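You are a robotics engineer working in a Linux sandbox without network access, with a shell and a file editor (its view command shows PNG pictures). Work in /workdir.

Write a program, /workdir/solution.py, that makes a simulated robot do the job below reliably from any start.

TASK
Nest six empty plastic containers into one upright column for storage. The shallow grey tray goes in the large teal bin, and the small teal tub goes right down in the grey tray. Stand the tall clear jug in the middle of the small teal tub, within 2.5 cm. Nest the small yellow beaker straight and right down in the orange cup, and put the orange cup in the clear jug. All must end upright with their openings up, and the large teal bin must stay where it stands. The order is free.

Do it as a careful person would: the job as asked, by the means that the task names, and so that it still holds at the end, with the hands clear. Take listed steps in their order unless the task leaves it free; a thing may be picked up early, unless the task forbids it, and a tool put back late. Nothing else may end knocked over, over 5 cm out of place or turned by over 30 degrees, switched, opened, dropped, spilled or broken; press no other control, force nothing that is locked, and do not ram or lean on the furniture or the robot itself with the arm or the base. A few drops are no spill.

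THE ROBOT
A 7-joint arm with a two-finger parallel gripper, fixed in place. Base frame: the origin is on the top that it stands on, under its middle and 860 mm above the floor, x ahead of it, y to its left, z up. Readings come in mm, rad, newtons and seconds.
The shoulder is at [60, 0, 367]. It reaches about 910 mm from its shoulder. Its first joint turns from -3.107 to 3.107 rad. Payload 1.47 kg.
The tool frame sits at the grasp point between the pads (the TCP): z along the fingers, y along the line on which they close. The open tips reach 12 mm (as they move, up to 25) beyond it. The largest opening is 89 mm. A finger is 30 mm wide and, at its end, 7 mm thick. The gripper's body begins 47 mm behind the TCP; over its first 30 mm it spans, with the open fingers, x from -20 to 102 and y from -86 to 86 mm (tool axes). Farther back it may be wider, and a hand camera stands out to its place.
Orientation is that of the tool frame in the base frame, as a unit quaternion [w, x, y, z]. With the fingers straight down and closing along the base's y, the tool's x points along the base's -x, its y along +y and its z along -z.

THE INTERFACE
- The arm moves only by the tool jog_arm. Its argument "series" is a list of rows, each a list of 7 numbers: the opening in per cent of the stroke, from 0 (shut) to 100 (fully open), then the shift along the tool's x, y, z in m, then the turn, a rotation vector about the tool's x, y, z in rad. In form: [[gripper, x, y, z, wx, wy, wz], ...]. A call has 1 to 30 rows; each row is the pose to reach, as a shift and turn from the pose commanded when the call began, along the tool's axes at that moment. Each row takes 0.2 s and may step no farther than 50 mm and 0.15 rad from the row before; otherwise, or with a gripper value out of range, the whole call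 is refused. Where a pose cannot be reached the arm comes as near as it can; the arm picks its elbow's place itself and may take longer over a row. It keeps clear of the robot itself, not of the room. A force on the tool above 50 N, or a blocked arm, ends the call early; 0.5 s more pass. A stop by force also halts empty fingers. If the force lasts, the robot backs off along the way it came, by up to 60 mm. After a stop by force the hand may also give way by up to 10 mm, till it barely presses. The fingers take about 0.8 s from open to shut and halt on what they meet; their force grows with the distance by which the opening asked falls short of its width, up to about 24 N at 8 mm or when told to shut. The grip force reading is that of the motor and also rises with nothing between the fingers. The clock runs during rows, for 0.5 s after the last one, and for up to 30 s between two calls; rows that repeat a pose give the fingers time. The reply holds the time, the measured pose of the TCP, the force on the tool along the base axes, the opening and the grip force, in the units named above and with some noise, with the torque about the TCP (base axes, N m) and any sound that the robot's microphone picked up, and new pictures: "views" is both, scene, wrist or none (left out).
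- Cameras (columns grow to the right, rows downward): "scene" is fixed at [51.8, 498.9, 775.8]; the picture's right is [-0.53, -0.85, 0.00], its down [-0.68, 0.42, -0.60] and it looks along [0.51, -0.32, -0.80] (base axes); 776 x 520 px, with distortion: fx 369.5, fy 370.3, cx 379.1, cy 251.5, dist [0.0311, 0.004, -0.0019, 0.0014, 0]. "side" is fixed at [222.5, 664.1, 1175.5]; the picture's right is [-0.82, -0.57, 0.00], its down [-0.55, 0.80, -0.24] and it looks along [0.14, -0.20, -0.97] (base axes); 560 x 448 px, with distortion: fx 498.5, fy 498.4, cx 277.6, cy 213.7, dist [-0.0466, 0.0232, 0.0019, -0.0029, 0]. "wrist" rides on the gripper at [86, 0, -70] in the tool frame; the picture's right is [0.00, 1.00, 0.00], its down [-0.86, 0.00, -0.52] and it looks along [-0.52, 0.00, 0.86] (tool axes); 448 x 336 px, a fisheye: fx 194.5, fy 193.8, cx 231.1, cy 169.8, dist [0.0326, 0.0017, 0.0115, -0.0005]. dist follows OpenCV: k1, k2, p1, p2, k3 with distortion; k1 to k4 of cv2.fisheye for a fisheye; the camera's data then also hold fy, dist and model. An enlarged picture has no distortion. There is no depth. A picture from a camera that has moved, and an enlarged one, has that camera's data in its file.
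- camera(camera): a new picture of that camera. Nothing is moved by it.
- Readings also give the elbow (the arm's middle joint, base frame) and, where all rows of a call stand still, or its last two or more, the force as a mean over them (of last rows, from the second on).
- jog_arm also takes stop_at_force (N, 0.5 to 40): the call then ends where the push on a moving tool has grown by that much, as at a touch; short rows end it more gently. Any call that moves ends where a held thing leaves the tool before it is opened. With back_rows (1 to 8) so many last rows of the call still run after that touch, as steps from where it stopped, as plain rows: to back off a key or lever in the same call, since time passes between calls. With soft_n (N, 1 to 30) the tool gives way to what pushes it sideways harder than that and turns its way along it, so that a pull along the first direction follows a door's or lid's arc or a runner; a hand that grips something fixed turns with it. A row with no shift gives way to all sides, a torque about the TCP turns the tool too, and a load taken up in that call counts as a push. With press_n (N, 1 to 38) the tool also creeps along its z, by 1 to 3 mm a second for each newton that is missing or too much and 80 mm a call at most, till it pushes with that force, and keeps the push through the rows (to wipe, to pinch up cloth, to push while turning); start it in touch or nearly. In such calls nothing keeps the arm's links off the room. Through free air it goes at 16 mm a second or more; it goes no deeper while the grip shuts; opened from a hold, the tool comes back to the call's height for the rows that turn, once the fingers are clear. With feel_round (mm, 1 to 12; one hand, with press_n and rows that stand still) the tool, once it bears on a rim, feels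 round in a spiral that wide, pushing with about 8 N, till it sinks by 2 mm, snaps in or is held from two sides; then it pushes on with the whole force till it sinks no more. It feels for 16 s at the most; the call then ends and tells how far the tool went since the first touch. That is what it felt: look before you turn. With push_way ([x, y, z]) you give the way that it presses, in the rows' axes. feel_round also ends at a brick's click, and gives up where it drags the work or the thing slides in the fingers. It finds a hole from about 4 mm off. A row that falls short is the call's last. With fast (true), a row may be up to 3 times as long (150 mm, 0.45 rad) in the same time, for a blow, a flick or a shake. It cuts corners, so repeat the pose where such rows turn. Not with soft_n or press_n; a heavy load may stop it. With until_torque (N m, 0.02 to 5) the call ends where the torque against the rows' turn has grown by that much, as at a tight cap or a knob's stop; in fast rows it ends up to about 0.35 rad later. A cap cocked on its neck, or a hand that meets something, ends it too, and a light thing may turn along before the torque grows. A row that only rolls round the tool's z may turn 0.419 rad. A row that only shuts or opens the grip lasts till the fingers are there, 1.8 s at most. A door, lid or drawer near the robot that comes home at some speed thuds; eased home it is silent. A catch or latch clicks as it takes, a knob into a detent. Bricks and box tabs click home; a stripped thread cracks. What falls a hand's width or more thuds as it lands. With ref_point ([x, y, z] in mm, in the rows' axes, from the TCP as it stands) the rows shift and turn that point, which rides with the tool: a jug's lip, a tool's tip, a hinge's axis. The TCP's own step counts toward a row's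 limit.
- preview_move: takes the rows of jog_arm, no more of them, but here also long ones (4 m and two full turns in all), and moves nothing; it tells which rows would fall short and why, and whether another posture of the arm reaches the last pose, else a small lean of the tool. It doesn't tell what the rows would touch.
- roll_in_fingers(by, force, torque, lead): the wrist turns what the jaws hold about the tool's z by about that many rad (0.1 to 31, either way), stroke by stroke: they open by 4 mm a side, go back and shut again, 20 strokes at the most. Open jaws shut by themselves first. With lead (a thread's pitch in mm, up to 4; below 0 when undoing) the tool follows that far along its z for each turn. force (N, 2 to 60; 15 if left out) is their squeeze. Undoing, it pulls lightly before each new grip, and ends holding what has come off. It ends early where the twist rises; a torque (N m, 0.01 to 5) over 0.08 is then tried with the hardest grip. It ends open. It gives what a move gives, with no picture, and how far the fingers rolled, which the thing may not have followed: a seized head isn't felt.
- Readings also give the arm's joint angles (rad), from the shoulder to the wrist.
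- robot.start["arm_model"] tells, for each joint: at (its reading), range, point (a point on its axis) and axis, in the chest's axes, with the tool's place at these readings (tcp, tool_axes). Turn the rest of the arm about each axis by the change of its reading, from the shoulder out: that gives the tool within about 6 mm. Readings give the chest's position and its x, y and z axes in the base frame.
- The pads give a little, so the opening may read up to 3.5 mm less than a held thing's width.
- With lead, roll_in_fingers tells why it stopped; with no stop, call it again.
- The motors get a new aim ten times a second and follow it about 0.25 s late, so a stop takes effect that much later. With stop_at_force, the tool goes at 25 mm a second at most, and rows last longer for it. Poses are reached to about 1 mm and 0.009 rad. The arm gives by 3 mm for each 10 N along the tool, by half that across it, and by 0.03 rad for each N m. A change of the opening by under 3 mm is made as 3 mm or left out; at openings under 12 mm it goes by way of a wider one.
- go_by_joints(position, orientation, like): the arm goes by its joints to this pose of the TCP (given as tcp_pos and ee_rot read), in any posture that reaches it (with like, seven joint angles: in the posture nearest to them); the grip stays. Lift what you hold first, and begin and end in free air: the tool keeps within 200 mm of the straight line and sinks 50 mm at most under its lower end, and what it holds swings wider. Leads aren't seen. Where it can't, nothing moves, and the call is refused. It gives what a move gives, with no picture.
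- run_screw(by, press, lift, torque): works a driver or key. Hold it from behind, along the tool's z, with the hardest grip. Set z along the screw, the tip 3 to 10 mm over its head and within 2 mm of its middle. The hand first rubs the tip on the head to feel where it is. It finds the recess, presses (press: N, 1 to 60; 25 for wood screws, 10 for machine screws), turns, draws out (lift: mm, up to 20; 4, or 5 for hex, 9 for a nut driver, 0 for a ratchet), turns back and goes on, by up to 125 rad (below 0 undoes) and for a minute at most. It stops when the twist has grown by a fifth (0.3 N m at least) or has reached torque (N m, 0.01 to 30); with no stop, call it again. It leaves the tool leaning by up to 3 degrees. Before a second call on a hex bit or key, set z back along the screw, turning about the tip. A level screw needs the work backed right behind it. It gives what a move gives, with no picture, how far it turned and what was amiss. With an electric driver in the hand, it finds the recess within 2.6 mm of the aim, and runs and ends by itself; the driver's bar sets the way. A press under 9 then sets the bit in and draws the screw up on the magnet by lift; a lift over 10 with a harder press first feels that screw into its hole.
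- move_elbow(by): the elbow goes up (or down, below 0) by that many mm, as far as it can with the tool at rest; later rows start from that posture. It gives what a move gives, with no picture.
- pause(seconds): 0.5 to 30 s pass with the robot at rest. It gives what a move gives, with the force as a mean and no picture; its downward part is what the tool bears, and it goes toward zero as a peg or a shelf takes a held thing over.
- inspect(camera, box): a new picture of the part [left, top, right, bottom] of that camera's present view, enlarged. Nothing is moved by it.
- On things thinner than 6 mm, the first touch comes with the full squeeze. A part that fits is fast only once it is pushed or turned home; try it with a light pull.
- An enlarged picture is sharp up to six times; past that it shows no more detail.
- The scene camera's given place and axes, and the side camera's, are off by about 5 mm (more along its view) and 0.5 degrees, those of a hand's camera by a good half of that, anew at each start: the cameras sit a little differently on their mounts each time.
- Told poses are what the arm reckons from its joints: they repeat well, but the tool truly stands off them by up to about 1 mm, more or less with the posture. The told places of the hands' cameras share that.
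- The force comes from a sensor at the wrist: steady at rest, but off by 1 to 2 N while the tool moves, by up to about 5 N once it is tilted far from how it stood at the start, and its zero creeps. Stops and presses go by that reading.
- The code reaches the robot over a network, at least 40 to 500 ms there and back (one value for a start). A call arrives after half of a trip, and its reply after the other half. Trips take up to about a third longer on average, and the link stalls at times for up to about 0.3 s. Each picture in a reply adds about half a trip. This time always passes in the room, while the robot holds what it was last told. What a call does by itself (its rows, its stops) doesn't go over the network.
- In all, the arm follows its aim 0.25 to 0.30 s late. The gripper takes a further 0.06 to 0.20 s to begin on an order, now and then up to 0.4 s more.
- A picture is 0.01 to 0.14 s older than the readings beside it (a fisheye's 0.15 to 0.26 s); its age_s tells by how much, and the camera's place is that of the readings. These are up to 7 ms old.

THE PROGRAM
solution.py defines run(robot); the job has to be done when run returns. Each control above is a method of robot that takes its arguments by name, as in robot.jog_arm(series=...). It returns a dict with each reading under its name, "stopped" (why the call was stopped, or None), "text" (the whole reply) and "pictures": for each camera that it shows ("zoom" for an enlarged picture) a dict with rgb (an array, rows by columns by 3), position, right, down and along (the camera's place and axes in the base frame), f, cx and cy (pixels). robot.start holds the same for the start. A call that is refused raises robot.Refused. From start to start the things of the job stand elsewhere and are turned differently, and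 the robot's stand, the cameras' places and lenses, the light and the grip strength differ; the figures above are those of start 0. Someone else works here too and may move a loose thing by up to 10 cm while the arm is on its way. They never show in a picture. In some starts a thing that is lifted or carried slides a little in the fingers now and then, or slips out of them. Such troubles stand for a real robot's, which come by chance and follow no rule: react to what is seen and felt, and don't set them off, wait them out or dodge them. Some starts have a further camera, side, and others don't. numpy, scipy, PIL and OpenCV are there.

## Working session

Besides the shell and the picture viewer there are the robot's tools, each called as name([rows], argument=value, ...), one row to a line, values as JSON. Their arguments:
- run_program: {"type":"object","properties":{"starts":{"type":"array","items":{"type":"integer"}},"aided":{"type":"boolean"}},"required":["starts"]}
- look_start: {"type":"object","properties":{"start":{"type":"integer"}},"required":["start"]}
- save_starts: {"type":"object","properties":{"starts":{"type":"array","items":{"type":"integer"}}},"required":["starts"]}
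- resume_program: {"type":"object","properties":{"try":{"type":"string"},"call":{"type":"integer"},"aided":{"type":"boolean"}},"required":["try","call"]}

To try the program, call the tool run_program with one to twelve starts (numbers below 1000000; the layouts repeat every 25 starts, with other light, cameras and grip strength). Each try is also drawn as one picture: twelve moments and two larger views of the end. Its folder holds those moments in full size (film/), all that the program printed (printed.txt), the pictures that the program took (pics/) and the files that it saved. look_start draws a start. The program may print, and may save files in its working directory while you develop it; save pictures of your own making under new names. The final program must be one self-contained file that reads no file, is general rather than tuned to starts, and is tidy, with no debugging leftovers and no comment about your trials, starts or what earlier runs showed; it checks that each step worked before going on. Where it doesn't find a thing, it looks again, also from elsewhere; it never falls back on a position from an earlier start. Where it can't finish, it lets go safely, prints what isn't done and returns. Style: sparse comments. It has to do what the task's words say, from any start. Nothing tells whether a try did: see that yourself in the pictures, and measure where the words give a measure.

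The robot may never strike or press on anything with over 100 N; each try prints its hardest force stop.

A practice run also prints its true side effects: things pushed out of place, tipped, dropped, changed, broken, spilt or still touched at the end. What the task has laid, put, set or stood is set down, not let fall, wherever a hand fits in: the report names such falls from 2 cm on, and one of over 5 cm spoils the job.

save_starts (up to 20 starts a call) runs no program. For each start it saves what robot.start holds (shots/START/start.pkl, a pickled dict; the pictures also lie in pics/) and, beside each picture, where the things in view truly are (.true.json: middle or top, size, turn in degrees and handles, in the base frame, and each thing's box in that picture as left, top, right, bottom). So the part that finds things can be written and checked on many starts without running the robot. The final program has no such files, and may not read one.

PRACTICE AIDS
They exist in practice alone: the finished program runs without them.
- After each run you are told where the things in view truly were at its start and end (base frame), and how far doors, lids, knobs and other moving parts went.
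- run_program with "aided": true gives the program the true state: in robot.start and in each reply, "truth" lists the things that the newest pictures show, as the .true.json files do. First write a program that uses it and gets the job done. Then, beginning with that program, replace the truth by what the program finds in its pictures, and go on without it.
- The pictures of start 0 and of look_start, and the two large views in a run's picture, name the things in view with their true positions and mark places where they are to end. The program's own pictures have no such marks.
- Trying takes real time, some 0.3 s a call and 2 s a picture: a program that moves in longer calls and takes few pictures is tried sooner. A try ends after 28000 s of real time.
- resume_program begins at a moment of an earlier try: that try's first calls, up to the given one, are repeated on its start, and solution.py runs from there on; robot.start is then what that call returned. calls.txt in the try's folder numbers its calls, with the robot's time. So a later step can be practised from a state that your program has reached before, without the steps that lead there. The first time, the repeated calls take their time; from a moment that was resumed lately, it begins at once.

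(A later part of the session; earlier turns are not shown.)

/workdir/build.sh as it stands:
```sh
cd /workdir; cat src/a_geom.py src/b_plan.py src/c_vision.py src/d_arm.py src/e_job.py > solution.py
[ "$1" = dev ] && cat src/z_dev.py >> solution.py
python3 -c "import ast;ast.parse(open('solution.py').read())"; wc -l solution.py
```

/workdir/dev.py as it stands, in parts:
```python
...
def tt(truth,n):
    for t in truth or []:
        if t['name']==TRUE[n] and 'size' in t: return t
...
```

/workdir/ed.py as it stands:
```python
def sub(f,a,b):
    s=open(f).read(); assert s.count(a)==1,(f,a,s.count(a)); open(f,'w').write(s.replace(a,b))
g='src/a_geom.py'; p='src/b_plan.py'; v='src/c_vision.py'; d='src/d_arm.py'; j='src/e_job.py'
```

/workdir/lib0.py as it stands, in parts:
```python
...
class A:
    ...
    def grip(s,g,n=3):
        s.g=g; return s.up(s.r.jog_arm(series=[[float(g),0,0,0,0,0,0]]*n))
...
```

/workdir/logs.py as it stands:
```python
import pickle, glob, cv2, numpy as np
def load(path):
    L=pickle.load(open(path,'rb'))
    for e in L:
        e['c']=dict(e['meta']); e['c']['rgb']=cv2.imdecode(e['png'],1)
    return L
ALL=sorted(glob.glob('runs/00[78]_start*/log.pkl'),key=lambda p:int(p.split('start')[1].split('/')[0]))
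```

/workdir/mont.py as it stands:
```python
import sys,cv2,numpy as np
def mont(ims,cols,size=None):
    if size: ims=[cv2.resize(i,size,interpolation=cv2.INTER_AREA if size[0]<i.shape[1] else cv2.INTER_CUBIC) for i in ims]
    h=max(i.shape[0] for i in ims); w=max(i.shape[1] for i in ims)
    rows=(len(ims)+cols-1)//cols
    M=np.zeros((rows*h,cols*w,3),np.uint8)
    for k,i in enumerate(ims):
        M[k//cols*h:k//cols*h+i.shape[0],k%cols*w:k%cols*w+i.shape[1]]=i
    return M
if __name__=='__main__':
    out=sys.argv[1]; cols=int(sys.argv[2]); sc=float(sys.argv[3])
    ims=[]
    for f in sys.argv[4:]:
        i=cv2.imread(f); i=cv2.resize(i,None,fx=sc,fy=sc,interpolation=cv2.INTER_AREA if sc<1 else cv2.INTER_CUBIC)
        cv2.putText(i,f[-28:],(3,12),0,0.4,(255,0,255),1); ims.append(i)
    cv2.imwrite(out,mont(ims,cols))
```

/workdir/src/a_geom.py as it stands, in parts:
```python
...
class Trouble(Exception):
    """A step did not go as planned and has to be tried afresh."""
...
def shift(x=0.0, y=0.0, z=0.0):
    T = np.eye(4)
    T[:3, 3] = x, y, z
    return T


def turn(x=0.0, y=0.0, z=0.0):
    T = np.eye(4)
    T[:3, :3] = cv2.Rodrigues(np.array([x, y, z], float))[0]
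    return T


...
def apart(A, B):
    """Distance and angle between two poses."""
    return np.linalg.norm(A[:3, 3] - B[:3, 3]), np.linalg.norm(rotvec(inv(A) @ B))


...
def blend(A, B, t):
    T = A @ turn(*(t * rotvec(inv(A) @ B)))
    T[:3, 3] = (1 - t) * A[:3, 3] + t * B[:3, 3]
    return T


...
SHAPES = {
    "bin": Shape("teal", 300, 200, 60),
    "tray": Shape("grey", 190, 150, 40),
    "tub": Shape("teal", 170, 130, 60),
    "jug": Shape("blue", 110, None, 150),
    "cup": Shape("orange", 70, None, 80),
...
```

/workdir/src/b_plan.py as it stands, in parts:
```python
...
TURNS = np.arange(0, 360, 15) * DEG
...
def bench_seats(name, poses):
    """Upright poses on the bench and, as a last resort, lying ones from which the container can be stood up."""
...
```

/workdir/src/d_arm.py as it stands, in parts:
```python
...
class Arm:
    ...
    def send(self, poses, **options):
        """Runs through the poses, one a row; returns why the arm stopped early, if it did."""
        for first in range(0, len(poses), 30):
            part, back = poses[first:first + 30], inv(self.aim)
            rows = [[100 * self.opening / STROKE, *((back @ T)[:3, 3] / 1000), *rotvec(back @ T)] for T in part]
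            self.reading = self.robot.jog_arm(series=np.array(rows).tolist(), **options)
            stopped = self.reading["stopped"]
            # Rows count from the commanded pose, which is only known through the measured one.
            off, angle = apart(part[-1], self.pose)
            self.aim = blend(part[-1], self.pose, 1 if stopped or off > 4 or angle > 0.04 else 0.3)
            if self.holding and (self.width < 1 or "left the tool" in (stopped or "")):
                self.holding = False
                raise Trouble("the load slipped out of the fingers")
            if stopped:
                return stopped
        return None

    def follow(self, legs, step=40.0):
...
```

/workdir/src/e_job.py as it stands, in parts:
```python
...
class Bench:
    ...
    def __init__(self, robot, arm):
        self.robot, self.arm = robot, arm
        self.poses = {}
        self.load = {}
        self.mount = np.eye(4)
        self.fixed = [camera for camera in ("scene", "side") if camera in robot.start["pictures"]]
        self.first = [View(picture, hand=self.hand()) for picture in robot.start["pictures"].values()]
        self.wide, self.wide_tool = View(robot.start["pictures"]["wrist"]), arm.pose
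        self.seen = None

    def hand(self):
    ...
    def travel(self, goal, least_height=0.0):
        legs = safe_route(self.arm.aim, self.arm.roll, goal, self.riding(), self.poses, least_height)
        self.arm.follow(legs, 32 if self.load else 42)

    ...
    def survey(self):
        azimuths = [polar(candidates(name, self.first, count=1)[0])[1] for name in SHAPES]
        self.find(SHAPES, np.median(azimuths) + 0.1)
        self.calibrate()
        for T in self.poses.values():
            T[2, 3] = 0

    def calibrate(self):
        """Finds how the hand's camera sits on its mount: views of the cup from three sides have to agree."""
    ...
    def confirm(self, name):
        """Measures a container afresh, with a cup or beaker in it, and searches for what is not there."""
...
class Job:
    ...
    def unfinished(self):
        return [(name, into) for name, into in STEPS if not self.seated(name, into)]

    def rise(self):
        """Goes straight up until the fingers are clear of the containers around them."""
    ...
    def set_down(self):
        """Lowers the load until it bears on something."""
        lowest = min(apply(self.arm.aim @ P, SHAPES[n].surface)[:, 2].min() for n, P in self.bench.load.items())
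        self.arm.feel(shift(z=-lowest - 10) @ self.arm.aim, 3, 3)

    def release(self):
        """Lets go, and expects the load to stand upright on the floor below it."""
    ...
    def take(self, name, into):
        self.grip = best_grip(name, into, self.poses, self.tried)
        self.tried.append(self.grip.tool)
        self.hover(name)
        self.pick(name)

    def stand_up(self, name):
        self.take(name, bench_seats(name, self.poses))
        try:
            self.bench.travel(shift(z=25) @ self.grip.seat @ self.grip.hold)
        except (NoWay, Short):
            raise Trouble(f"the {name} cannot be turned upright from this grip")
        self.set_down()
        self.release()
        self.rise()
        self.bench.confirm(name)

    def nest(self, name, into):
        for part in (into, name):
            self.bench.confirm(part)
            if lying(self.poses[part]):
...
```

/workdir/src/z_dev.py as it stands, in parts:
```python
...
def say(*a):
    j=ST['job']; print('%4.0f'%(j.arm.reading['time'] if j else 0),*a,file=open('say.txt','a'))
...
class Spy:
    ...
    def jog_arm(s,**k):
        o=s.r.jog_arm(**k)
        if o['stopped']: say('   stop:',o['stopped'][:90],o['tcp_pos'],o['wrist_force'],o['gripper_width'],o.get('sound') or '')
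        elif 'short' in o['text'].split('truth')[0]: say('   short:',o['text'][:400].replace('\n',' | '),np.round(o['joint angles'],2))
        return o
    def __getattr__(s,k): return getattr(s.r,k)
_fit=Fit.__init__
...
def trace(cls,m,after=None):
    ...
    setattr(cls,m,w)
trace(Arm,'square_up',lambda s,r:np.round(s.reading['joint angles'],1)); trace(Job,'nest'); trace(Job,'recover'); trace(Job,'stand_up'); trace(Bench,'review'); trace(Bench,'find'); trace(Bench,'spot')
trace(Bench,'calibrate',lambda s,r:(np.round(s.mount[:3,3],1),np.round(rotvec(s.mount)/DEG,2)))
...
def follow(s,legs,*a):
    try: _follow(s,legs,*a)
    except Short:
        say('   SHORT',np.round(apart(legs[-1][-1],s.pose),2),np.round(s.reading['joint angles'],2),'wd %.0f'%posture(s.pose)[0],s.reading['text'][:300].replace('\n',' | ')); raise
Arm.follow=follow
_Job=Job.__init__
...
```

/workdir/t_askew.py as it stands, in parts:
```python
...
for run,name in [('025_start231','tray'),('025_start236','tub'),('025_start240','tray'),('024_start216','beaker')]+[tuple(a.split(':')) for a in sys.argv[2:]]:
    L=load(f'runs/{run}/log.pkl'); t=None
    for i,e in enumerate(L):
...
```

```bash
cd /workdir && sed -n '/DROPPED/,$p' runs/027_start252/say.txt | grep -v "fit.*look \(bin\|tub\|tray\|jug\|cup\)" | grep -v "look beaker s0.[0-4]" | cut -c1-210 | head -60; grep -h "SHORT\|short:" runs/027_*/say.txt | cut -c1-420
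```

```text
  71 DROPPED beaker 7 24 [247.6, 277.6, 195.4]
  71   RAISED in line_up Trouble('test drop')
  71   RAISED in nest Trouble('test drop')
  71 recover
  71 release
  72   -> ([247.4, 277.6, 195.3], [-0.2, 0.1, 0.0])
  74 review
  78 square_up
  80   -> [ 1.  -0.4  0.   2.1  0.   1.4  0. ]
  99 find ['beaker']
 104 square_up
 105   -> [ 1.  -0.4  0.   2.1  0.   1.4 -0. ]
 113   fit #27 look beaker s0.92 n146 [ 0.4 -7.8  0.2  0.   0.  17.7] [144.4 247.2  27.3] y-146 t87.0  TRUE [145.0, 247.0, 27.0] y124 t88
 113   fit #27 look beaker s0.91 n146 [ 0.4 -7.8  0.1  0.   0.  -5.9] [144.4 247.2  27.3] y-146 t87.0  TRUE [145.0, 247.0, 27.0] y124 t88
 116   fit #28 look beaker s0.91 n146 [-0.2 -0.3  0.5 -0.  -0.  -0. ] [144.2 246.8  27.8] y110 t87.0  TRUE [145.0, 247.0, 27.0] y124 t88
 116 nest beaker cup
 122   fit #30 look beaker s0.90 n146 [-0.  -0.  -0.1 -0.  -0.  -0.1] [144.1 246.8  27.7] y110 t87.0  TRUE [145.0, 247.0, 27.0] y124 t88
 122 stand_up beaker
 122 hover beaker
 128   fit #31 hover beaker s0.96 n152 [ 0.5  1.3  1.7 -0.   0.  -0.1] [144.6 248.1  29.3] y109 t87.0  TRUE [145.0, 247.0, 27.0] y124 t88
 128   -> grip cost 6.1 roll -36 slant 8/85 wd 198 hold [-9.  0. 17.]
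 128 pick beaker
 140   -> (54.8, [-0.2, 0.1, -0.5])
 146    stop: stopped in row 10: the force on the tool changed by as much as was asked; the commanded po [213.3, 269.9, 38.4] [-0.2, 0.2, -0.4] 54.8 
 149 release
 151   -> ([213.3, 269.9, 38.3], [-0.2, 0.2, 0.0])
 159   fit #32 look beaker s0.56 n146 [ 5.   0.2  0.4 -0.  -0.  -4.1] [227.6 253.9  27.6] y127 t87.0  TRUE [229.0, 255.0, 27.0] y-150 t88
 159   fit #32 look beaker s0.88 n146 [ 5.6  0.2  2.2  0.   0.  15.8] [228.1 253.9  29.4] y-60 t87.0  TRUE [229.0, 255.0, 27.0] y-150 t88
 159   fit #32 look beaker s0.88 n146 [ 5.6  0.2  2.3  0.   0.  -7.8] [228.1 253.9  29.4] y-60 t87.0  TRUE [229.0, 255.0, 27.0] y-150 t88
 162   fit #33 look beaker s0.88 n146 [-0.2  0.5  0.3  0.   0.   0.1] [227.9 254.4  29.8] y-60 t87.0  TRUE [229.0, 255.0, 27.0] y-150 t88
 162 nest beaker cup
 167   fit #35 look beaker s0.93 n146 [ 0.4 -0.1  0.2 -0.   0.   0.1] [228.3 254.3  29.9] y-60 t87.0  TRUE [229.0, 255.0, 27.0] y-150 t88
 167 stand_up beaker
 167 hover beaker
 176   fit #36 hover beaker s0.68 n152 [ 1.2 -2.5  0.2 -0.  -0.   0.3] [229.5 251.9  30.1] y-59 t87.0  TRUE [229.0, 255.0, 27.0] y-150 t88
 176   fit #36 hover jug s0.28 n85 [ 4.1 -0.9 -0.   0.  -0.   0. ] [260.6 390.7  75. ] y-0 t0.0  TRUE [257.0, 392.0, 75.0] y46 t0
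 176   -> grip cost 1.6 roll -112 slant 32/55 wd 230 hold [-7.  0. 51.]
 176 pick beaker
 187   -> (59.2, [-0.3, 0.3, -0.6])
 187    short: time: 194.0 | tcp_pos: [236.1, 245.6, 126.7] | ee_rot: [-0.105, 0.869, 0.433, 0.215] | wrist_force: [-0.2, 0.6, -0.3] | torque: [-0.08, -0.03, -0.02] | gripper_width: 59.2 | grasp_force: 27.6 | j
 194   RAISED in stand_up Refused('row 1 steps farther than a row can; nothing moved')
 194   RAISED in nest Refused('row 1 steps farther than a row can; nothing moved')
 194 recover
 194    stop: stopped in row 27: the held thing left the tool; the commanded pose is now the measured on [238.1, 239.6, 83.8] [-0.4, 0.4, -0.3] 4.0 
 201 release
 203   -> ([237.7, 239.5, 83.5], [-0.4, 0.3, -0.1])
 206 review
 213 square_up
 214   -> [ 0.9 -0.4  0.   2.1  0.   1.4 -0. ]
 234 find ['beaker']
 238 square_up
 239   -> [ 0.9 -0.4  0.   2.1  0.   1.4 -0. ]
 259 square_up
 260   -> [ 1.5 -0.4  0.   2.1  0.   1.4 -0. ]
 280 square_up
 282   -> [ 0.4 -0.4 -0.   2.1 -0.   1.4 -0. ]
 296   RAISED in find Lost('not found: beaker')
 296   RAISED in review Lost('not found: beaker')
 296 END cpu 25 [('beaker', 'cup')] {'bin': '[ 3.528e+02  6.367e+02 -1.000e-01] y45 t0.0', 'tray': '[ 6.460e+02  5.539e+02 -2.000e-01] y40 t0.0', 'tub': '[484.6 400.    0.5] y36 t0.0', 'jug': '[ 2.564e+02  3.91
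 146    short: time: 147.5 | tcp_pos: [242.3, 206.9, 206.0] | ee_rot: [-0.328, 0.577, 0.695, 0.277] | wrist_force: [0.1, -0.2, -0.5] | torque: [0.1, 0.03, 0.0] | gripper_width: 88.4 | grasp_force: 0.0 | joint angles: [2.08, 1.564, -1.815, 3.021, 1.827, 2.363, -2.482] | elbow: [-38.0, 280.9, 381.8] | out of reach, approached as far as the arm can: row 3 (row 3: the arm would meet the robot's body; short by 9.0 mm and 
 148    SHORT [62.3   1.23] [ 2.08  1.56 -1.82  3.02  1.83  2.36 -2.48] wd 141 time: 147.5 | tcp_pos: [242.3, 206.9, 206.0] | ee_rot: [-0.328, 0.577, 0.695, 0.277] | wrist_force: [0.1, -0.2, -0.5] | torque: [0.1, 0.03, 0.0] | gripper_width: 88.4 | grasp_force: 0.0 | joint angles: [2.08, 1.564, -1.815, 3.021, 1.827, 2.363, -2.482] | elbow: [-38.0, 280.9, 381.8] | out of reach, approached as far 
 148    short: time: 148.9 | tcp_pos: [242.3, 206.9, 205.9] | ee_rot: [-0.328, 0.577, 0.695, 0.277] | wrist_force: [0.1, -0.2, -0.5] | torque: [0.1, 0.03, 0.01] | gripper_width: 88.4 | grasp_force: 0.0 | joint angles: [2.08, 1.564, -1.815, 3.021, 1.827, 2.363, -2.484] | elbow: [-38.0, 280.9, 381.8] | out of reach, approached as far as the arm can: row 2 (row 2: the arm would meet the robot's body; short by 9.0 mm and
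 149    SHORT [78.8   1.37] [ 2.08  1.56 -1.82  3.02  1.83  2.36 -2.48] wd 141 time: 148.9 | tcp_pos: [242.3, 206.9, 205.9] | ee_rot: [-0.328, 0.577, 0.695, 0.277] | wrist_force: [0.1, -0.2, -0.5] | torque: [0.1, 0.03, 0.01] | gripper_width: 88.4 | grasp_force: 0.0 | joint angles: [2.08, 1.564, -1.815, 3.021, 1.827, 2.363, -2.484] | elbow: [-38.0, 280.9, 381.8] | out of reach, approached as far
 149    short: time: 150.2 | tcp_pos: [242.3, 206.9, 205.9] | ee_rot: [-0.328, 0.577, 0.695, 0.277] | wrist_force: [0.2, -0.3, -0.6] | torque: [0.11, 0.03, 0.01] | gripper_width: 88.4 | grasp_force: 0.0 | joint angles: [2.08, 1.564, -1.815, 3.021, 1.827, 2.363, -2.484] | elbow: [-38.0, 280.9, 381.8] | out of reach, approached as far as the arm can: row 2 (row 2: the arm would meet the robot's body; short by 8.0 mm an
 150    SHORT [59.76  1.23] [ 2.08  1.56 -1.82  3.02  1.83  2.36 -2.48] wd 141 time: 150.2 | tcp_pos: [242.3, 206.9, 205.9] | ee_rot: [-0.328, 0.577, 0.695, 0.277] | wrist_force: [0.2, -0.3, -0.6] | torque: [0.11, 0.03, 0.01] | gripper_width: 88.4 | grasp_force: 0.0 | joint angles: [2.08, 1.564, -1.815, 3.021, 1.827, 2.363, -2.484] | elbow: [-38.0, 280.9, 381.8] | out of reach, approached as fa
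 150    short: time: 152.1 | tcp_pos: [242.4, 206.9, 205.9] | ee_rot: [-0.329, 0.579, 0.695, 0.272] | wrist_force: [0.1, -0.3, -0.5] | torque: [0.09, 0.02, 0.0] | gripper_width: 77.5 | grasp_force: 0.0 | joint angles: [2.079, 1.566, -1.817, 3.016, 1.82, 2.363, -2.478] | elbow: [-37.9, 281.0, 381.1] | out of reach, approached as far as the arm can: row 1 (row 1: the arm would meet the robot's body; short by 5.0 mm and
 152    SHORT [93.36  1.69] [ 2.08  1.57 -1.82  3.02  1.82  2.36 -2.48] wd 143 time: 152.1 | tcp_pos: [242.4, 206.9, 205.9] | ee_rot: [-0.329, 0.579, 0.695, 0.272] | wrist_force: [0.1, -0.3, -0.5] | torque: [0.09, 0.02, 0.0] | gripper_width: 77.5 | grasp_force: 0.0 | joint angles: [2.079, 1.566, -1.817, 3.016, 1.82, 2.363, -2.478] | elbow: [-37.9, 281.0, 381.1] | out of reach, approached as far
 187    short: time: 194.0 | tcp_pos: [236.1, 245.6, 126.7] | ee_rot: [-0.105, 0.869, 0.433, 0.215] | wrist_force: [-0.2, 0.6, -0.3] | torque: [-0.08, -0.03, -0.02] | gripper_width: 59.2 | grasp_force: 27.6 | joint angles: [0.703, -0.028, 0.234, 2.749, -3.065, 0.063, 3.077] | elbow: [84.9, 37.1, 661.0] | out of reach, approached as far as the arm can: row 28 (row 28: joint 5, 7 at its end (1 is at the shoulder); shor
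 379    short: time: 381.1 | tcp_pos: [590.0, 104.9, 190.5] | ee_rot: [-0.001, 0.93, 0.367, 0.006] | wrist_force: [0.1, 0.0, 0.1] | torque: [0.01, 0.03, 0.0] | gripper_width: 77.7 | grasp_force: 0.1 | joint angles: [-0.319, 1.464, 1.625, 1.15, 1.642, -1.651, -3.058] | elbow: [353.0, -41.0, 401.0] | out of reach, approached as far as the arm can: row 7 (row 7: joint 6, 7 at its end (1 is at the shoulder); short by 7.0
 381    SHORT [7.776e+01 4.000e-02] [-0.32  1.46  1.62  1.15  1.64 -1.65 -3.06] wd 467 time: 381.1 | tcp_pos: [590.0, 104.9, 190.5] | ee_rot: [-0.001, 0.93, 0.367, 0.006] | wrist_force: [0.1, 0.0, 0.1] | torque: [0.01, 0.03, 0.0] | gripper_width: 77.7 | grasp_force: 0.1 | joint angles: [-0.319, 1.464, 1.625, 1.15, 1.642, -1.651, -3.058] | elbow: [353.0, -41.0, 401.0] | out of reach, approached as far a
 381    short: time: 382.4 | tcp_pos: [588.7, 105.1, 221.8] | ee_rot: [0.0, 0.93, 0.367, 0.007] | wrist_force: [0.3, 0.0, 0.0] | torque: [-0.01, 0.04, 0.0] | gripper_width: 88.9 | grasp_force: 0.0 | joint angles: [-0.307, 1.381, 1.588, 1.117, 1.73, -1.656, -3.074] | elbow: [349.8, -37.0, 423.1] | out of reach, approached as far as the arm can: row 3 (row 3: joint 6, 7 at its end (1 is at the shoulder); short by 37.0 
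 382    SHORT [278.16   0.56] [-0.31  1.38  1.59  1.12  1.73 -1.66 -3.07] wd 471 time: 382.4 | tcp_pos: [588.7, 105.1, 221.8] | ee_rot: [0.0, 0.93, 0.367, 0.007] | wrist_force: [0.3, 0.0, 0.0] | torque: [-0.01, 0.04, 0.0] | gripper_width: 88.9 | grasp_force: 0.0 | joint angles: [-0.307, 1.381, 1.588, 1.117, 1.73, -1.656, -3.074] | elbow: [349.8, -37.0, 423.1] | out of reach, approached as far as 
 128    short: time: 130.3 | tcp_pos: [303.1, -210.2, 61.9] | ee_rot: [0.123, 0.87, -0.279, 0.388] | wrist_force: [-1.1, -0.8, -1.5] | torque: [0.0, -0.21, 0.15] | gripper_width: 59.2 | grasp_force: 22.2 | joint angles: [-0.068, -1.714, -2.601, 2.862, -3.06, 0.733, 0.632] | elbow: [-225.0, -8.0, 281.0] | out of reach, approached as far as the arm can: row 4 (row 4: the arm would meet the robot's body; short by 7.0 mm
 130    SHORT [59.72  1.21] [-0.07 -1.71 -2.6   2.86 -3.06  0.73  0.63] wd 200 time: 130.3 | tcp_pos: [303.1, -210.2, 61.9] | ee_rot: [0.123, 0.87, -0.279, 0.388] | wrist_force: [-1.1, -0.8, -1.5] | torque: [0.0, -0.21, 0.15] | gripper_width: 59.2 | grasp_force: 22.2 | joint angles: [-0.068, -1.714, -2.601, 2.862, -3.06, 0.733, 0.632] | elbow: [-225.0, -8.0, 281.0] | out of reach, approached as
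 192    short: time: 194.3 | tcp_pos: [302.7, -211.1, 62.0] | ee_rot: [0.124, 0.869, -0.282, 0.386] | wrist_force: [-1.4, -1.4, -1.3] | torque: [0.08, -0.23, 0.22] | gripper_width: 59.2 | grasp_force: 21.8 | joint angles: [-0.079, -1.723, -2.606, 2.864, -3.058, 0.74, 0.623] | elbow: [-224.0, -4.2, 278.0] | out of reach, approached as far as the arm can: row 4 (row 4: joint 5 at its end (1 is at the shoulder); short b
 194    SHORT [59.21  1.21] [-0.08 -1.72 -2.61  2.86 -3.06  0.74  0.62] wd 200 time: 194.3 | tcp_pos: [302.7, -211.1, 62.0] | ee_rot: [0.124, 0.869, -0.282, 0.386] | wrist_force: [-1.4, -1.4, -1.3] | torque: [0.08, -0.23, 0.22] | gripper_width: 59.2 | grasp_force: 21.8 | joint angles: [-0.079, -1.723, -2.606, 2.864, -3.058, 0.74, 0.623] | elbow: [-224.0, -4.2, 278.0] | out of reach, approached 
```

```bash
cd /workdir && for r in 027_start254:jug 027_start251:cup 024_start205:jug; do python3 - $r <<'EOF'
import sys
from dev import *
run,n=sys.argv[1].split(':')
L=load(f'runs/{run}/log.pkl'); last=None
for i,e in enumerate(L):
    t=tt(e['truth'],n)
    if t:
        if last is None or np.linalg.norm(np.subtract(t['centre'],last[0]))>2: print(run,n,i,e['tag'],e['time'],t['centre'],'prev seen',last and last[1:])
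        last=(t['centre'],i,e['tag'],e['time'])
EOF
done
```

```text
027_start254 jug 0 overview  8.3 [320.0, 344.0, 75.0] prev seen None
027_start254 jug 13 look cup 45.7 [273.0, 315.0, 75.0] prev seen (12, 'look cup', 41.8)
027_start251 cup 0 overview  9.4 [440.0, -104.0, 40.0] prev seen None
027_start251 cup 32 look bin 119.9 [467.0, -108.0, 40.0] prev seen (31, 'insert beaker', 108.7)
024_start205 jug 0 overview  7.7 [238.0, 316.0, 75.0] prev seen None
024_start205 jug 31 look bin 116.2 [256.0, 335.0, 75.0] prev seen (30, 'insert beaker', 103.8)
```

```bash
cd /workdir && cat > t_moved.py <<'EOF'
import sys,pickle,glob,numpy as np
TRUE={'bin':'room caddy','tray':'lotion tray','tub':'capsule tub','jug':'litre jug','cup':'measuring cup','beaker':'small beaker'}
for pre in sys.argv[1:]:
  for f in sorted(glob.glob(f'runs/{pre}_start*/log.pkl')):
    L=pickle.load(open(f,'rb')); out=[]
    for n in TRUE:
        last=None
        for i,e in enumerate(L):
            if not isinstance(e,dict) or 'load' not in e: break
            if n in e['load']: break
            t=[t for t in e['truth'] or [] if t['name']==TRUE[n] and 'size' in t]
            if t:
                c=t[0]['centre']; d=np.linalg.norm(np.subtract(c,last[0])) if last else 0
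                if d>8: out.append('%s %.0fmm %s@%.0f->%s@%.0f'%(n,d,last[1],last[2],e['tag'],e['time']))
                last=(c,e['tag'],e['time'])
    if out: print(f[5:-8],'; '.join(out))
EOF
python3 t_moved.py 015 019 022 023 024 025 027; sed -n 1,22p runs/027_start254/say.txt | cut -c1-170
```

```text
015_start45 tub 70mm look tub@165->hover tub@170
015_start49 tub 54mm look tub@162->hover tub@167
019_start45 tub 73mm look tub@165->hover tub@170; tub 17mm hover tub@170->look bin@180
019_start56 tray 51mm look tray@120->hover tray@126
019_start57 beaker 88mm look beaker@118->hover beaker@122
019_start64 tray 56mm look tray@165->hover tray@170
019_start66 tray 84mm look tray@125->hover tray@131
019_start67 tray 89mm look tray@151->hover tray@157
019_start70 beaker 80mm look beaker@61->hover beaker@64
019_start73 tray 59mm look tray@137->hover tray@144
022_start78 beaker 83mm hover beaker@59->look bin@79
022_start79 tray 53mm look tray@146->hover tray@155
022_start80 tray 95mm look tray@124->hover tray@134
023_start82 tray 89mm look tray@152->hover tray@160
023_start85 beaker 53mm look beaker@50->hover beaker@52
023_start87 tub 52mm look tub@196->hover tub@202
023_start89 beaker 52mm look beaker@52->hover beaker@55
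023_start91 beaker 91mm look beaker@53->hover beaker@57
023_start92 beaker 74mm hover beaker@59->look bin@80
024_start201 beaker 99mm look beaker@59->hover beaker@62
024_start202 cup 41mm insert beaker@66->look bin@79
024_start205 jug 26mm insert beaker@104->look bin@116; beaker 95mm look beaker@47->hover beaker@50
025_start233 tray 54mm look tray@50->hover tray@61
025_start237 tub 64mm look tub@92->hover tub@99
027_start251 cup 27mm insert beaker@109->look bin@120; beaker 88mm look beaker@53->hover beaker@56
027_start254 jug 55mm look cup@42->look cup@46
   0 find
   7 square_up
   8   -> [ 0.8 -0.4  0.   2.1  0.   1.4 -0. ]
  16   fit #4 look bin s0.97 n396 [ 1.4  2.7  0.7 -0.  -0.  -0. ] [416.2 659.9  30.7] y44 t0.0  TRUE [416.0, 658.0, 30.0] y44 t0
  19   fit #5 look tray s0.94 n396 [-6.1  3.1 -0.4 -0.   0.  -1.7] [675.3 566.2  19.6] y59 t0.0  TRUE [676.0, 566.0, 20.0] y-121 t0
  22   fit #6 look tub s0.98 n390 [-1.7 -0.3  0.8 -0.   0.  -1.9] [514.1 412.7  30.8] y119 t0.0  TRUE [515.0, 412.0, 30.0] y119 t0
  24   fit #7 look jug s0.99 n276 [-2.1  0.3  1.  -0.   0.  -0. ] [318.9 345.3  76. ] y-0 t0.0  TRUE [320.0, 344.0, 75.0] y103 t0
  27   fit #8 look cup s0.98 n174 [-1.5 -1.3  1.2 -0.   0.  -0. ] [427.5 268.7  41.2] y-0 t0.0  TRUE [429.0, 267.0, 40.0] y-131 t0
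  29   fit #9 look beaker s0.97 n150 [-1.4 -3.9  1.2 -0.   0.   0. ] [286.6 167.1  36.2] y0 t0.0  TRUE [288.0, 165.0, 35.0] y72 t0
  29 calibrate
  32   fit #10 look cup s0.98 n174 [ 0.2 -0.2  0.3 -0.   0.   0. ] [427.6 268.5  41.5] y0 t0.0  TRUE [429.0, 267.0, 40.0] y-131 t0
  36   fit #11 look cup s0.98 n174 [-0.3 -2.5  0.1 -0.  -0.  -0. ] [427.3 266.   41.6] y-0 t0.0  TRUE [429.0, 267.0, 40.0] y-131 t0
  42   fit #12 look cup s0.98 n174 [ 2.4  2.1 -0.6 -0.   0.   0. ] [429.7 268.1  40.9] y0 t0.0  TRUE [429.0, 267.0, 40.0] y-131 t0
  42   -> (array([ 1.6, -0.7,  1.1]), array([0., 0., 0.]))
  42 nest beaker cup
  46   fit #13 look cup s0.98 n174 [-1.1 -1.  -0.6 -0.   0.  -0. ] [428.6 267.1  39.4] y0 t0.0  TRUE [429.0, 267.0, 40.0] y-131 t0
  48   fit #14 look beaker s0.97 n150 [ 0.9 -1.2 -0.4 -0.   0.  -0. ] [287.5 165.9  34.6] y-0 t0.0  TRUE [288.0, 165.0, 35.0] y72 t0
  48 hover beaker
  51   fit #15 hover beaker s0.82 n172 [-0.3 -0.7 -0.1  0.  -0.  -0. ] [287.2 165.3  34.5] y-0 t0.0  TRUE [288.0, 165.0, 35.0] y72 t0
  51   -> grip cost 0.0 roll -6 slant 0/0 wd 209 hold [ 0.  0. 81.]
  51 pick beaker
  58   -> (58.3, [0.0, 0.0, -0.4])
```

```bash
cd /workdir && python3 - <<'EOF'
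from ed import *
sub(d,'''            self.aim = blend(part[-1], self.pose, 1 if stopped or off > 4 or angle > 0.04 else 0.3)
''','''            missed = stopped or off > 4 or angle > 0.04
            self.aim = blend(part[-1], self.pose, 1 if missed else 0.3)
''')
sub(d,'''            if stopped:
                return stopped
        return None
''','''            if stopped or off > 12 or angle > 0.08:
                return stopped
        return None
''')
sub(d,'''            missed = stopped or off > 4 or angle > 0.04
            self.aim = blend(part[-1], self.pose, 1 if missed else 0.3)
''','''            self.aim = blend(part[-1], self.pose, 1 if stopped or off > 4 or angle > 0.04 else 0.3)
''')
sub(j,'''    def stand_up(self, name):
        self.take(name, bench_seats(name, self.poses))
        try:
            self.bench.travel(shift(z=25) @ self.grip.seat @ self.grip.hold)
        except (NoWay, Short):
            raise Trouble(f"the {name} cannot be turned upright from this grip")
        self.set_down()
        self.release()
        self.rise()
        self.bench.confirm(name)

    def nest(self, name, into):
        for part in (into, name):
''','''    def put_on_bench(self, name, places):
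        self.take(name, places)
        try:
            self.bench.travel(shift(z=25) @ self.grip.seat @ self.grip.hold)
        except (NoWay, Short):
            raise Trouble(f"the {name} cannot be put down from this grip")
        self.set_down()
        self.release()
        self.rise()
        self.bench.confirm(name)

    def make_room(self, name):
        """Nests the boxes first, and then stands the nearest round container where the tub stood."""
        for step in self.unfinished():
            if not SHAPES[step[0]].round:
                self.nest(*step)
        nearest = min({"jug", "cup"} - {name}, key=lambda n: apart(self.poses[n], self.poses[name])[0])
        self.bench.confirm(nearest)
        self.put_on_bench(nearest, [(self.bench.spare @ turn(z=yaw), 0.0) for yaw in TURNS])
        self.bench.spare = None

    def stand_up(self, name):
        try:
            self.put_on_bench(name, bench_seats(name, self.poses))
        except NoWay:
            if self.bench.spare is None:
                raise
            self.make_room(name)

    def nest(self, name, into):
        tall_neighbour = ["jug"] * bool(apart(self.poses["jug"], self.poses[name])[0] < 260)
        for part in dict.fromkeys([into, *tall_neighbour, name]):
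''')
sub(j,'''        for T in self.poses.values():
            T[2, 3] = 0
''','''        for T in self.poses.values():
            T[2, 3] = 0
        self.spare = self.poses["tub"]
''')
sub(j,'''        self.seen = None
''','''        self.seen = self.spare = None
''')
sub('src/z_dev.py',"trace(Job,'stand_up');","trace(Job,'stand_up'); trace(Job,'make_room');")
sub('src/z_dev.py',"""        elif 'short' in o['text'].split('truth')[0]: say('   short:',o['text'][:400].replace('\\n',' | '),np.round(o['joint angles'],2))
""","")
sub('src/z_dev.py',"s.reading['text'][:300].replace('\\n',' | ')","s.reading['text'].split('elbow')[-1][:200].replace('\\n',' | ')")
EOF
sh build.sh dev; grep -n "DROPPED\|review\|square_up" runs/027_start260/say.txt | head -5; grep -n go_by runs/027_start260/calls.txt | head -3; grep -n go_by runs/024_start202/calls.txt | head -3
```

```text
1433 solution.py
2:   8 square_up
27:  70 DROPPED beaker 6 20 [246.4, -83.2, 194.6]
33:  72 review
34:  76 square_up
51: 103 square_up
2:2 9.6 s go_by_joints
40:40 77.0 s go_by_joints
54:54 103.8 s go_by_joints
2:2 8.7 s go_by_joints
40:40 76.1 s go_by_joints
52:52 98.6 s go_by_joints
```

resume_program(try="runs/027_start260", call=40, aided=true)

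```text
start 260: the program ran to its end; ended at 493 s after 206 calls; force stops 0; side effects: none; picture: runs/028_start260/film.png
truly, at the start (base frame, mm): lotion tray middle [898.0, -63.0, 20.0], turned 122.0 degrees; room caddy middle [811.0, 191.0, 30.0], turned -172.0 degrees; capsule tub middle [571.0, -55.0, 30.0], turned -58.0 degrees; litre jug middle [358.0, 43.0, 75.0], turned -127.0 degrees; small beaker middle [219.0, -74.0, 35.0], turned 92.0 degrees; measuring cup middle [395.0, -126.0, 40.0], turned 179.0 degrees
truly, at the end (base frame, mm): lotion tray middle [801.0, 186.0, 24.0], turned -172.0 degrees; room caddy middle [811.0, 191.0, 30.0], turned -172.0 degrees; capsule tub middle [804.0, 186.0, 38.0], turned 8.0 degrees; litre jug middle [804.0, 183.0, 87.0], turned -158.0 degrees; small beaker middle [802.0, 180.0, 55.0], turned 99.0 degrees; measuring cup middle [803.0, 179.0, 56.0], turned -178.0 degrees; open wax tin middle [480.0, 230.0, 7.0], turned 180.0 degrees; hand towel middle [719.0, 470.0, 3.0], its own corners [[932.0, 620.0, 3.0], [511.0, 604.0, 3.0], [511.0, 328.0, 3.0], [932.0, 344.0, 3.0]], 100% lying open
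truly, parts that move: table scale tare button slides from 0 (shut) to 2 (open) mm: -0 at the start, -0 to -0 on the way, -0 at the end
```

resume_program(try="runs/024_start202", call=40, aided=true)

```text
start 202: the program ran to its end; ended at 436 s after 182 calls; force stops 0; side effects: none; picture: runs/029_start202/film.png
truly, at the start (base frame, mm): lotion tray middle [647.0, 554.0, 20.0], turned -140.0 degrees; room caddy middle [353.0, 636.0, 30.0], turned -135.0 degrees; capsule tub middle [486.0, 400.0, 30.0], turned -144.0 degrees; litre jug middle [257.0, 392.0, 75.0], turned 46.0 degrees; small beaker middle [224.0, 277.0, 35.0], turned 57.0 degrees; measuring cup middle [370.0, 266.0, 40.0], turned 52.0 degrees; open wax tin middle [177.0, 502.0, 7.0], turned -135.0 degrees; face cloth middle [43.0, 365.0, 3.0], its own corners [[31.0, 508.0, 3.0], [-98.0, 358.0, 3.0], [52.0, 228.0, 3.0], [181.0, 378.0, 3.0]], 100% lying open
truly, at the end (base frame, mm): lotion tray middle [345.0, 628.0, 24.0], turned -135.0 degrees; room caddy middle [353.0, 636.0, 30.0], turned -135.0 degrees; capsule tub middle [345.0, 628.0, 38.0], turned -134.0 degrees; litre jug middle [346.0, 626.0, 87.0], turned 32.0 degrees; small beaker middle [353.0, 617.0, 55.0], turned -126.0 degrees; measuring cup middle [353.0, 618.0, 56.0], turned 14.0 degrees; open wax tin middle [177.0, 502.0, 7.0], turned -135.0 degrees; hand towel middle [175.0, 841.0, 3.0], its own corners [[220.0, 1098.0, 3.0], [-66.0, 789.0, 3.0], [129.0, 593.0, 3.0], [415.0, 903.0, 3.0]], 100% lying open; face cloth middle [43.0, 365.0, 3.0], its own corners [[31.0, 508.0, 3.0], [-98.0, 358.0, 3.0], [52.0, 228.0, 3.0], [181.0, 378.0, 3.0]], 100% lying open; table scale tare button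 middle [-35.0, 579.0, 19.0], slid to -0.0 (shut 0.0, open 2.0)
truly, parts that move: table scale tare button slides from 0 (shut) to 2 (open) mm: -0 at the start, -0 to -0 on the way, -0 at the end
```

```bash
cd /workdir && wc -l solution.py && for r in 028_start260 029_start202; do echo == $r; grep -v "  fit\|  -> \|square_up" runs/$r/say.txt | cut -c1-130 | grep -v "hover\|line_up\|release\|stop:" | head -30; done
```

```text
1433 solution.py
== 028_start260
  77 find
 111 calibrate
 126 nest beaker cup
 138 stand_up beaker
 138 make_room beaker
 138 nest tray bin
 154 pick tray
 187 nest tub tray
 206 pick tub
 248 pick jug
 271 nest beaker cup
 277 stand_up beaker
 281 pick beaker
 311 nest beaker cup
 317 stand_up beaker
 325 pick beaker
 356 nest beaker cup
 366 pick beaker
 394 nest cup jug
 404 pick cup
 440 nest jug tub
 451 pick jug
 492 END cpu 35 [] {'bin': '[8.126e+02 1.893e+02 1.000e-01] y8 t0.0', 'tray': '[802.1 185.7   5.5] y-172 t0.0', 'tub': '[804.3 186
== 029_start202
  76 find
 108 calibrate
 121 nest beaker cup
 135 stand_up beaker
 135 make_room beaker
 135 nest tray bin
 154 pick tray
 187 nest tub tray
 202 pick tub
 238 pick jug
 262 nest beaker cup
 271 stand_up beaker
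 277 pick beaker
 308 nest beaker cup
 319 pick beaker
 348 nest cup jug
 358 pick cup
 394 nest jug tub
 404 pick jug
 436 END cpu 30 [] {'bin': '[3.543e+02 6.388e+02 5.000e-01] y45 t0.0', 'tray': '[346.2 629.2   4.2] y45 t0.0', 'tub': '[346.2 629.
```

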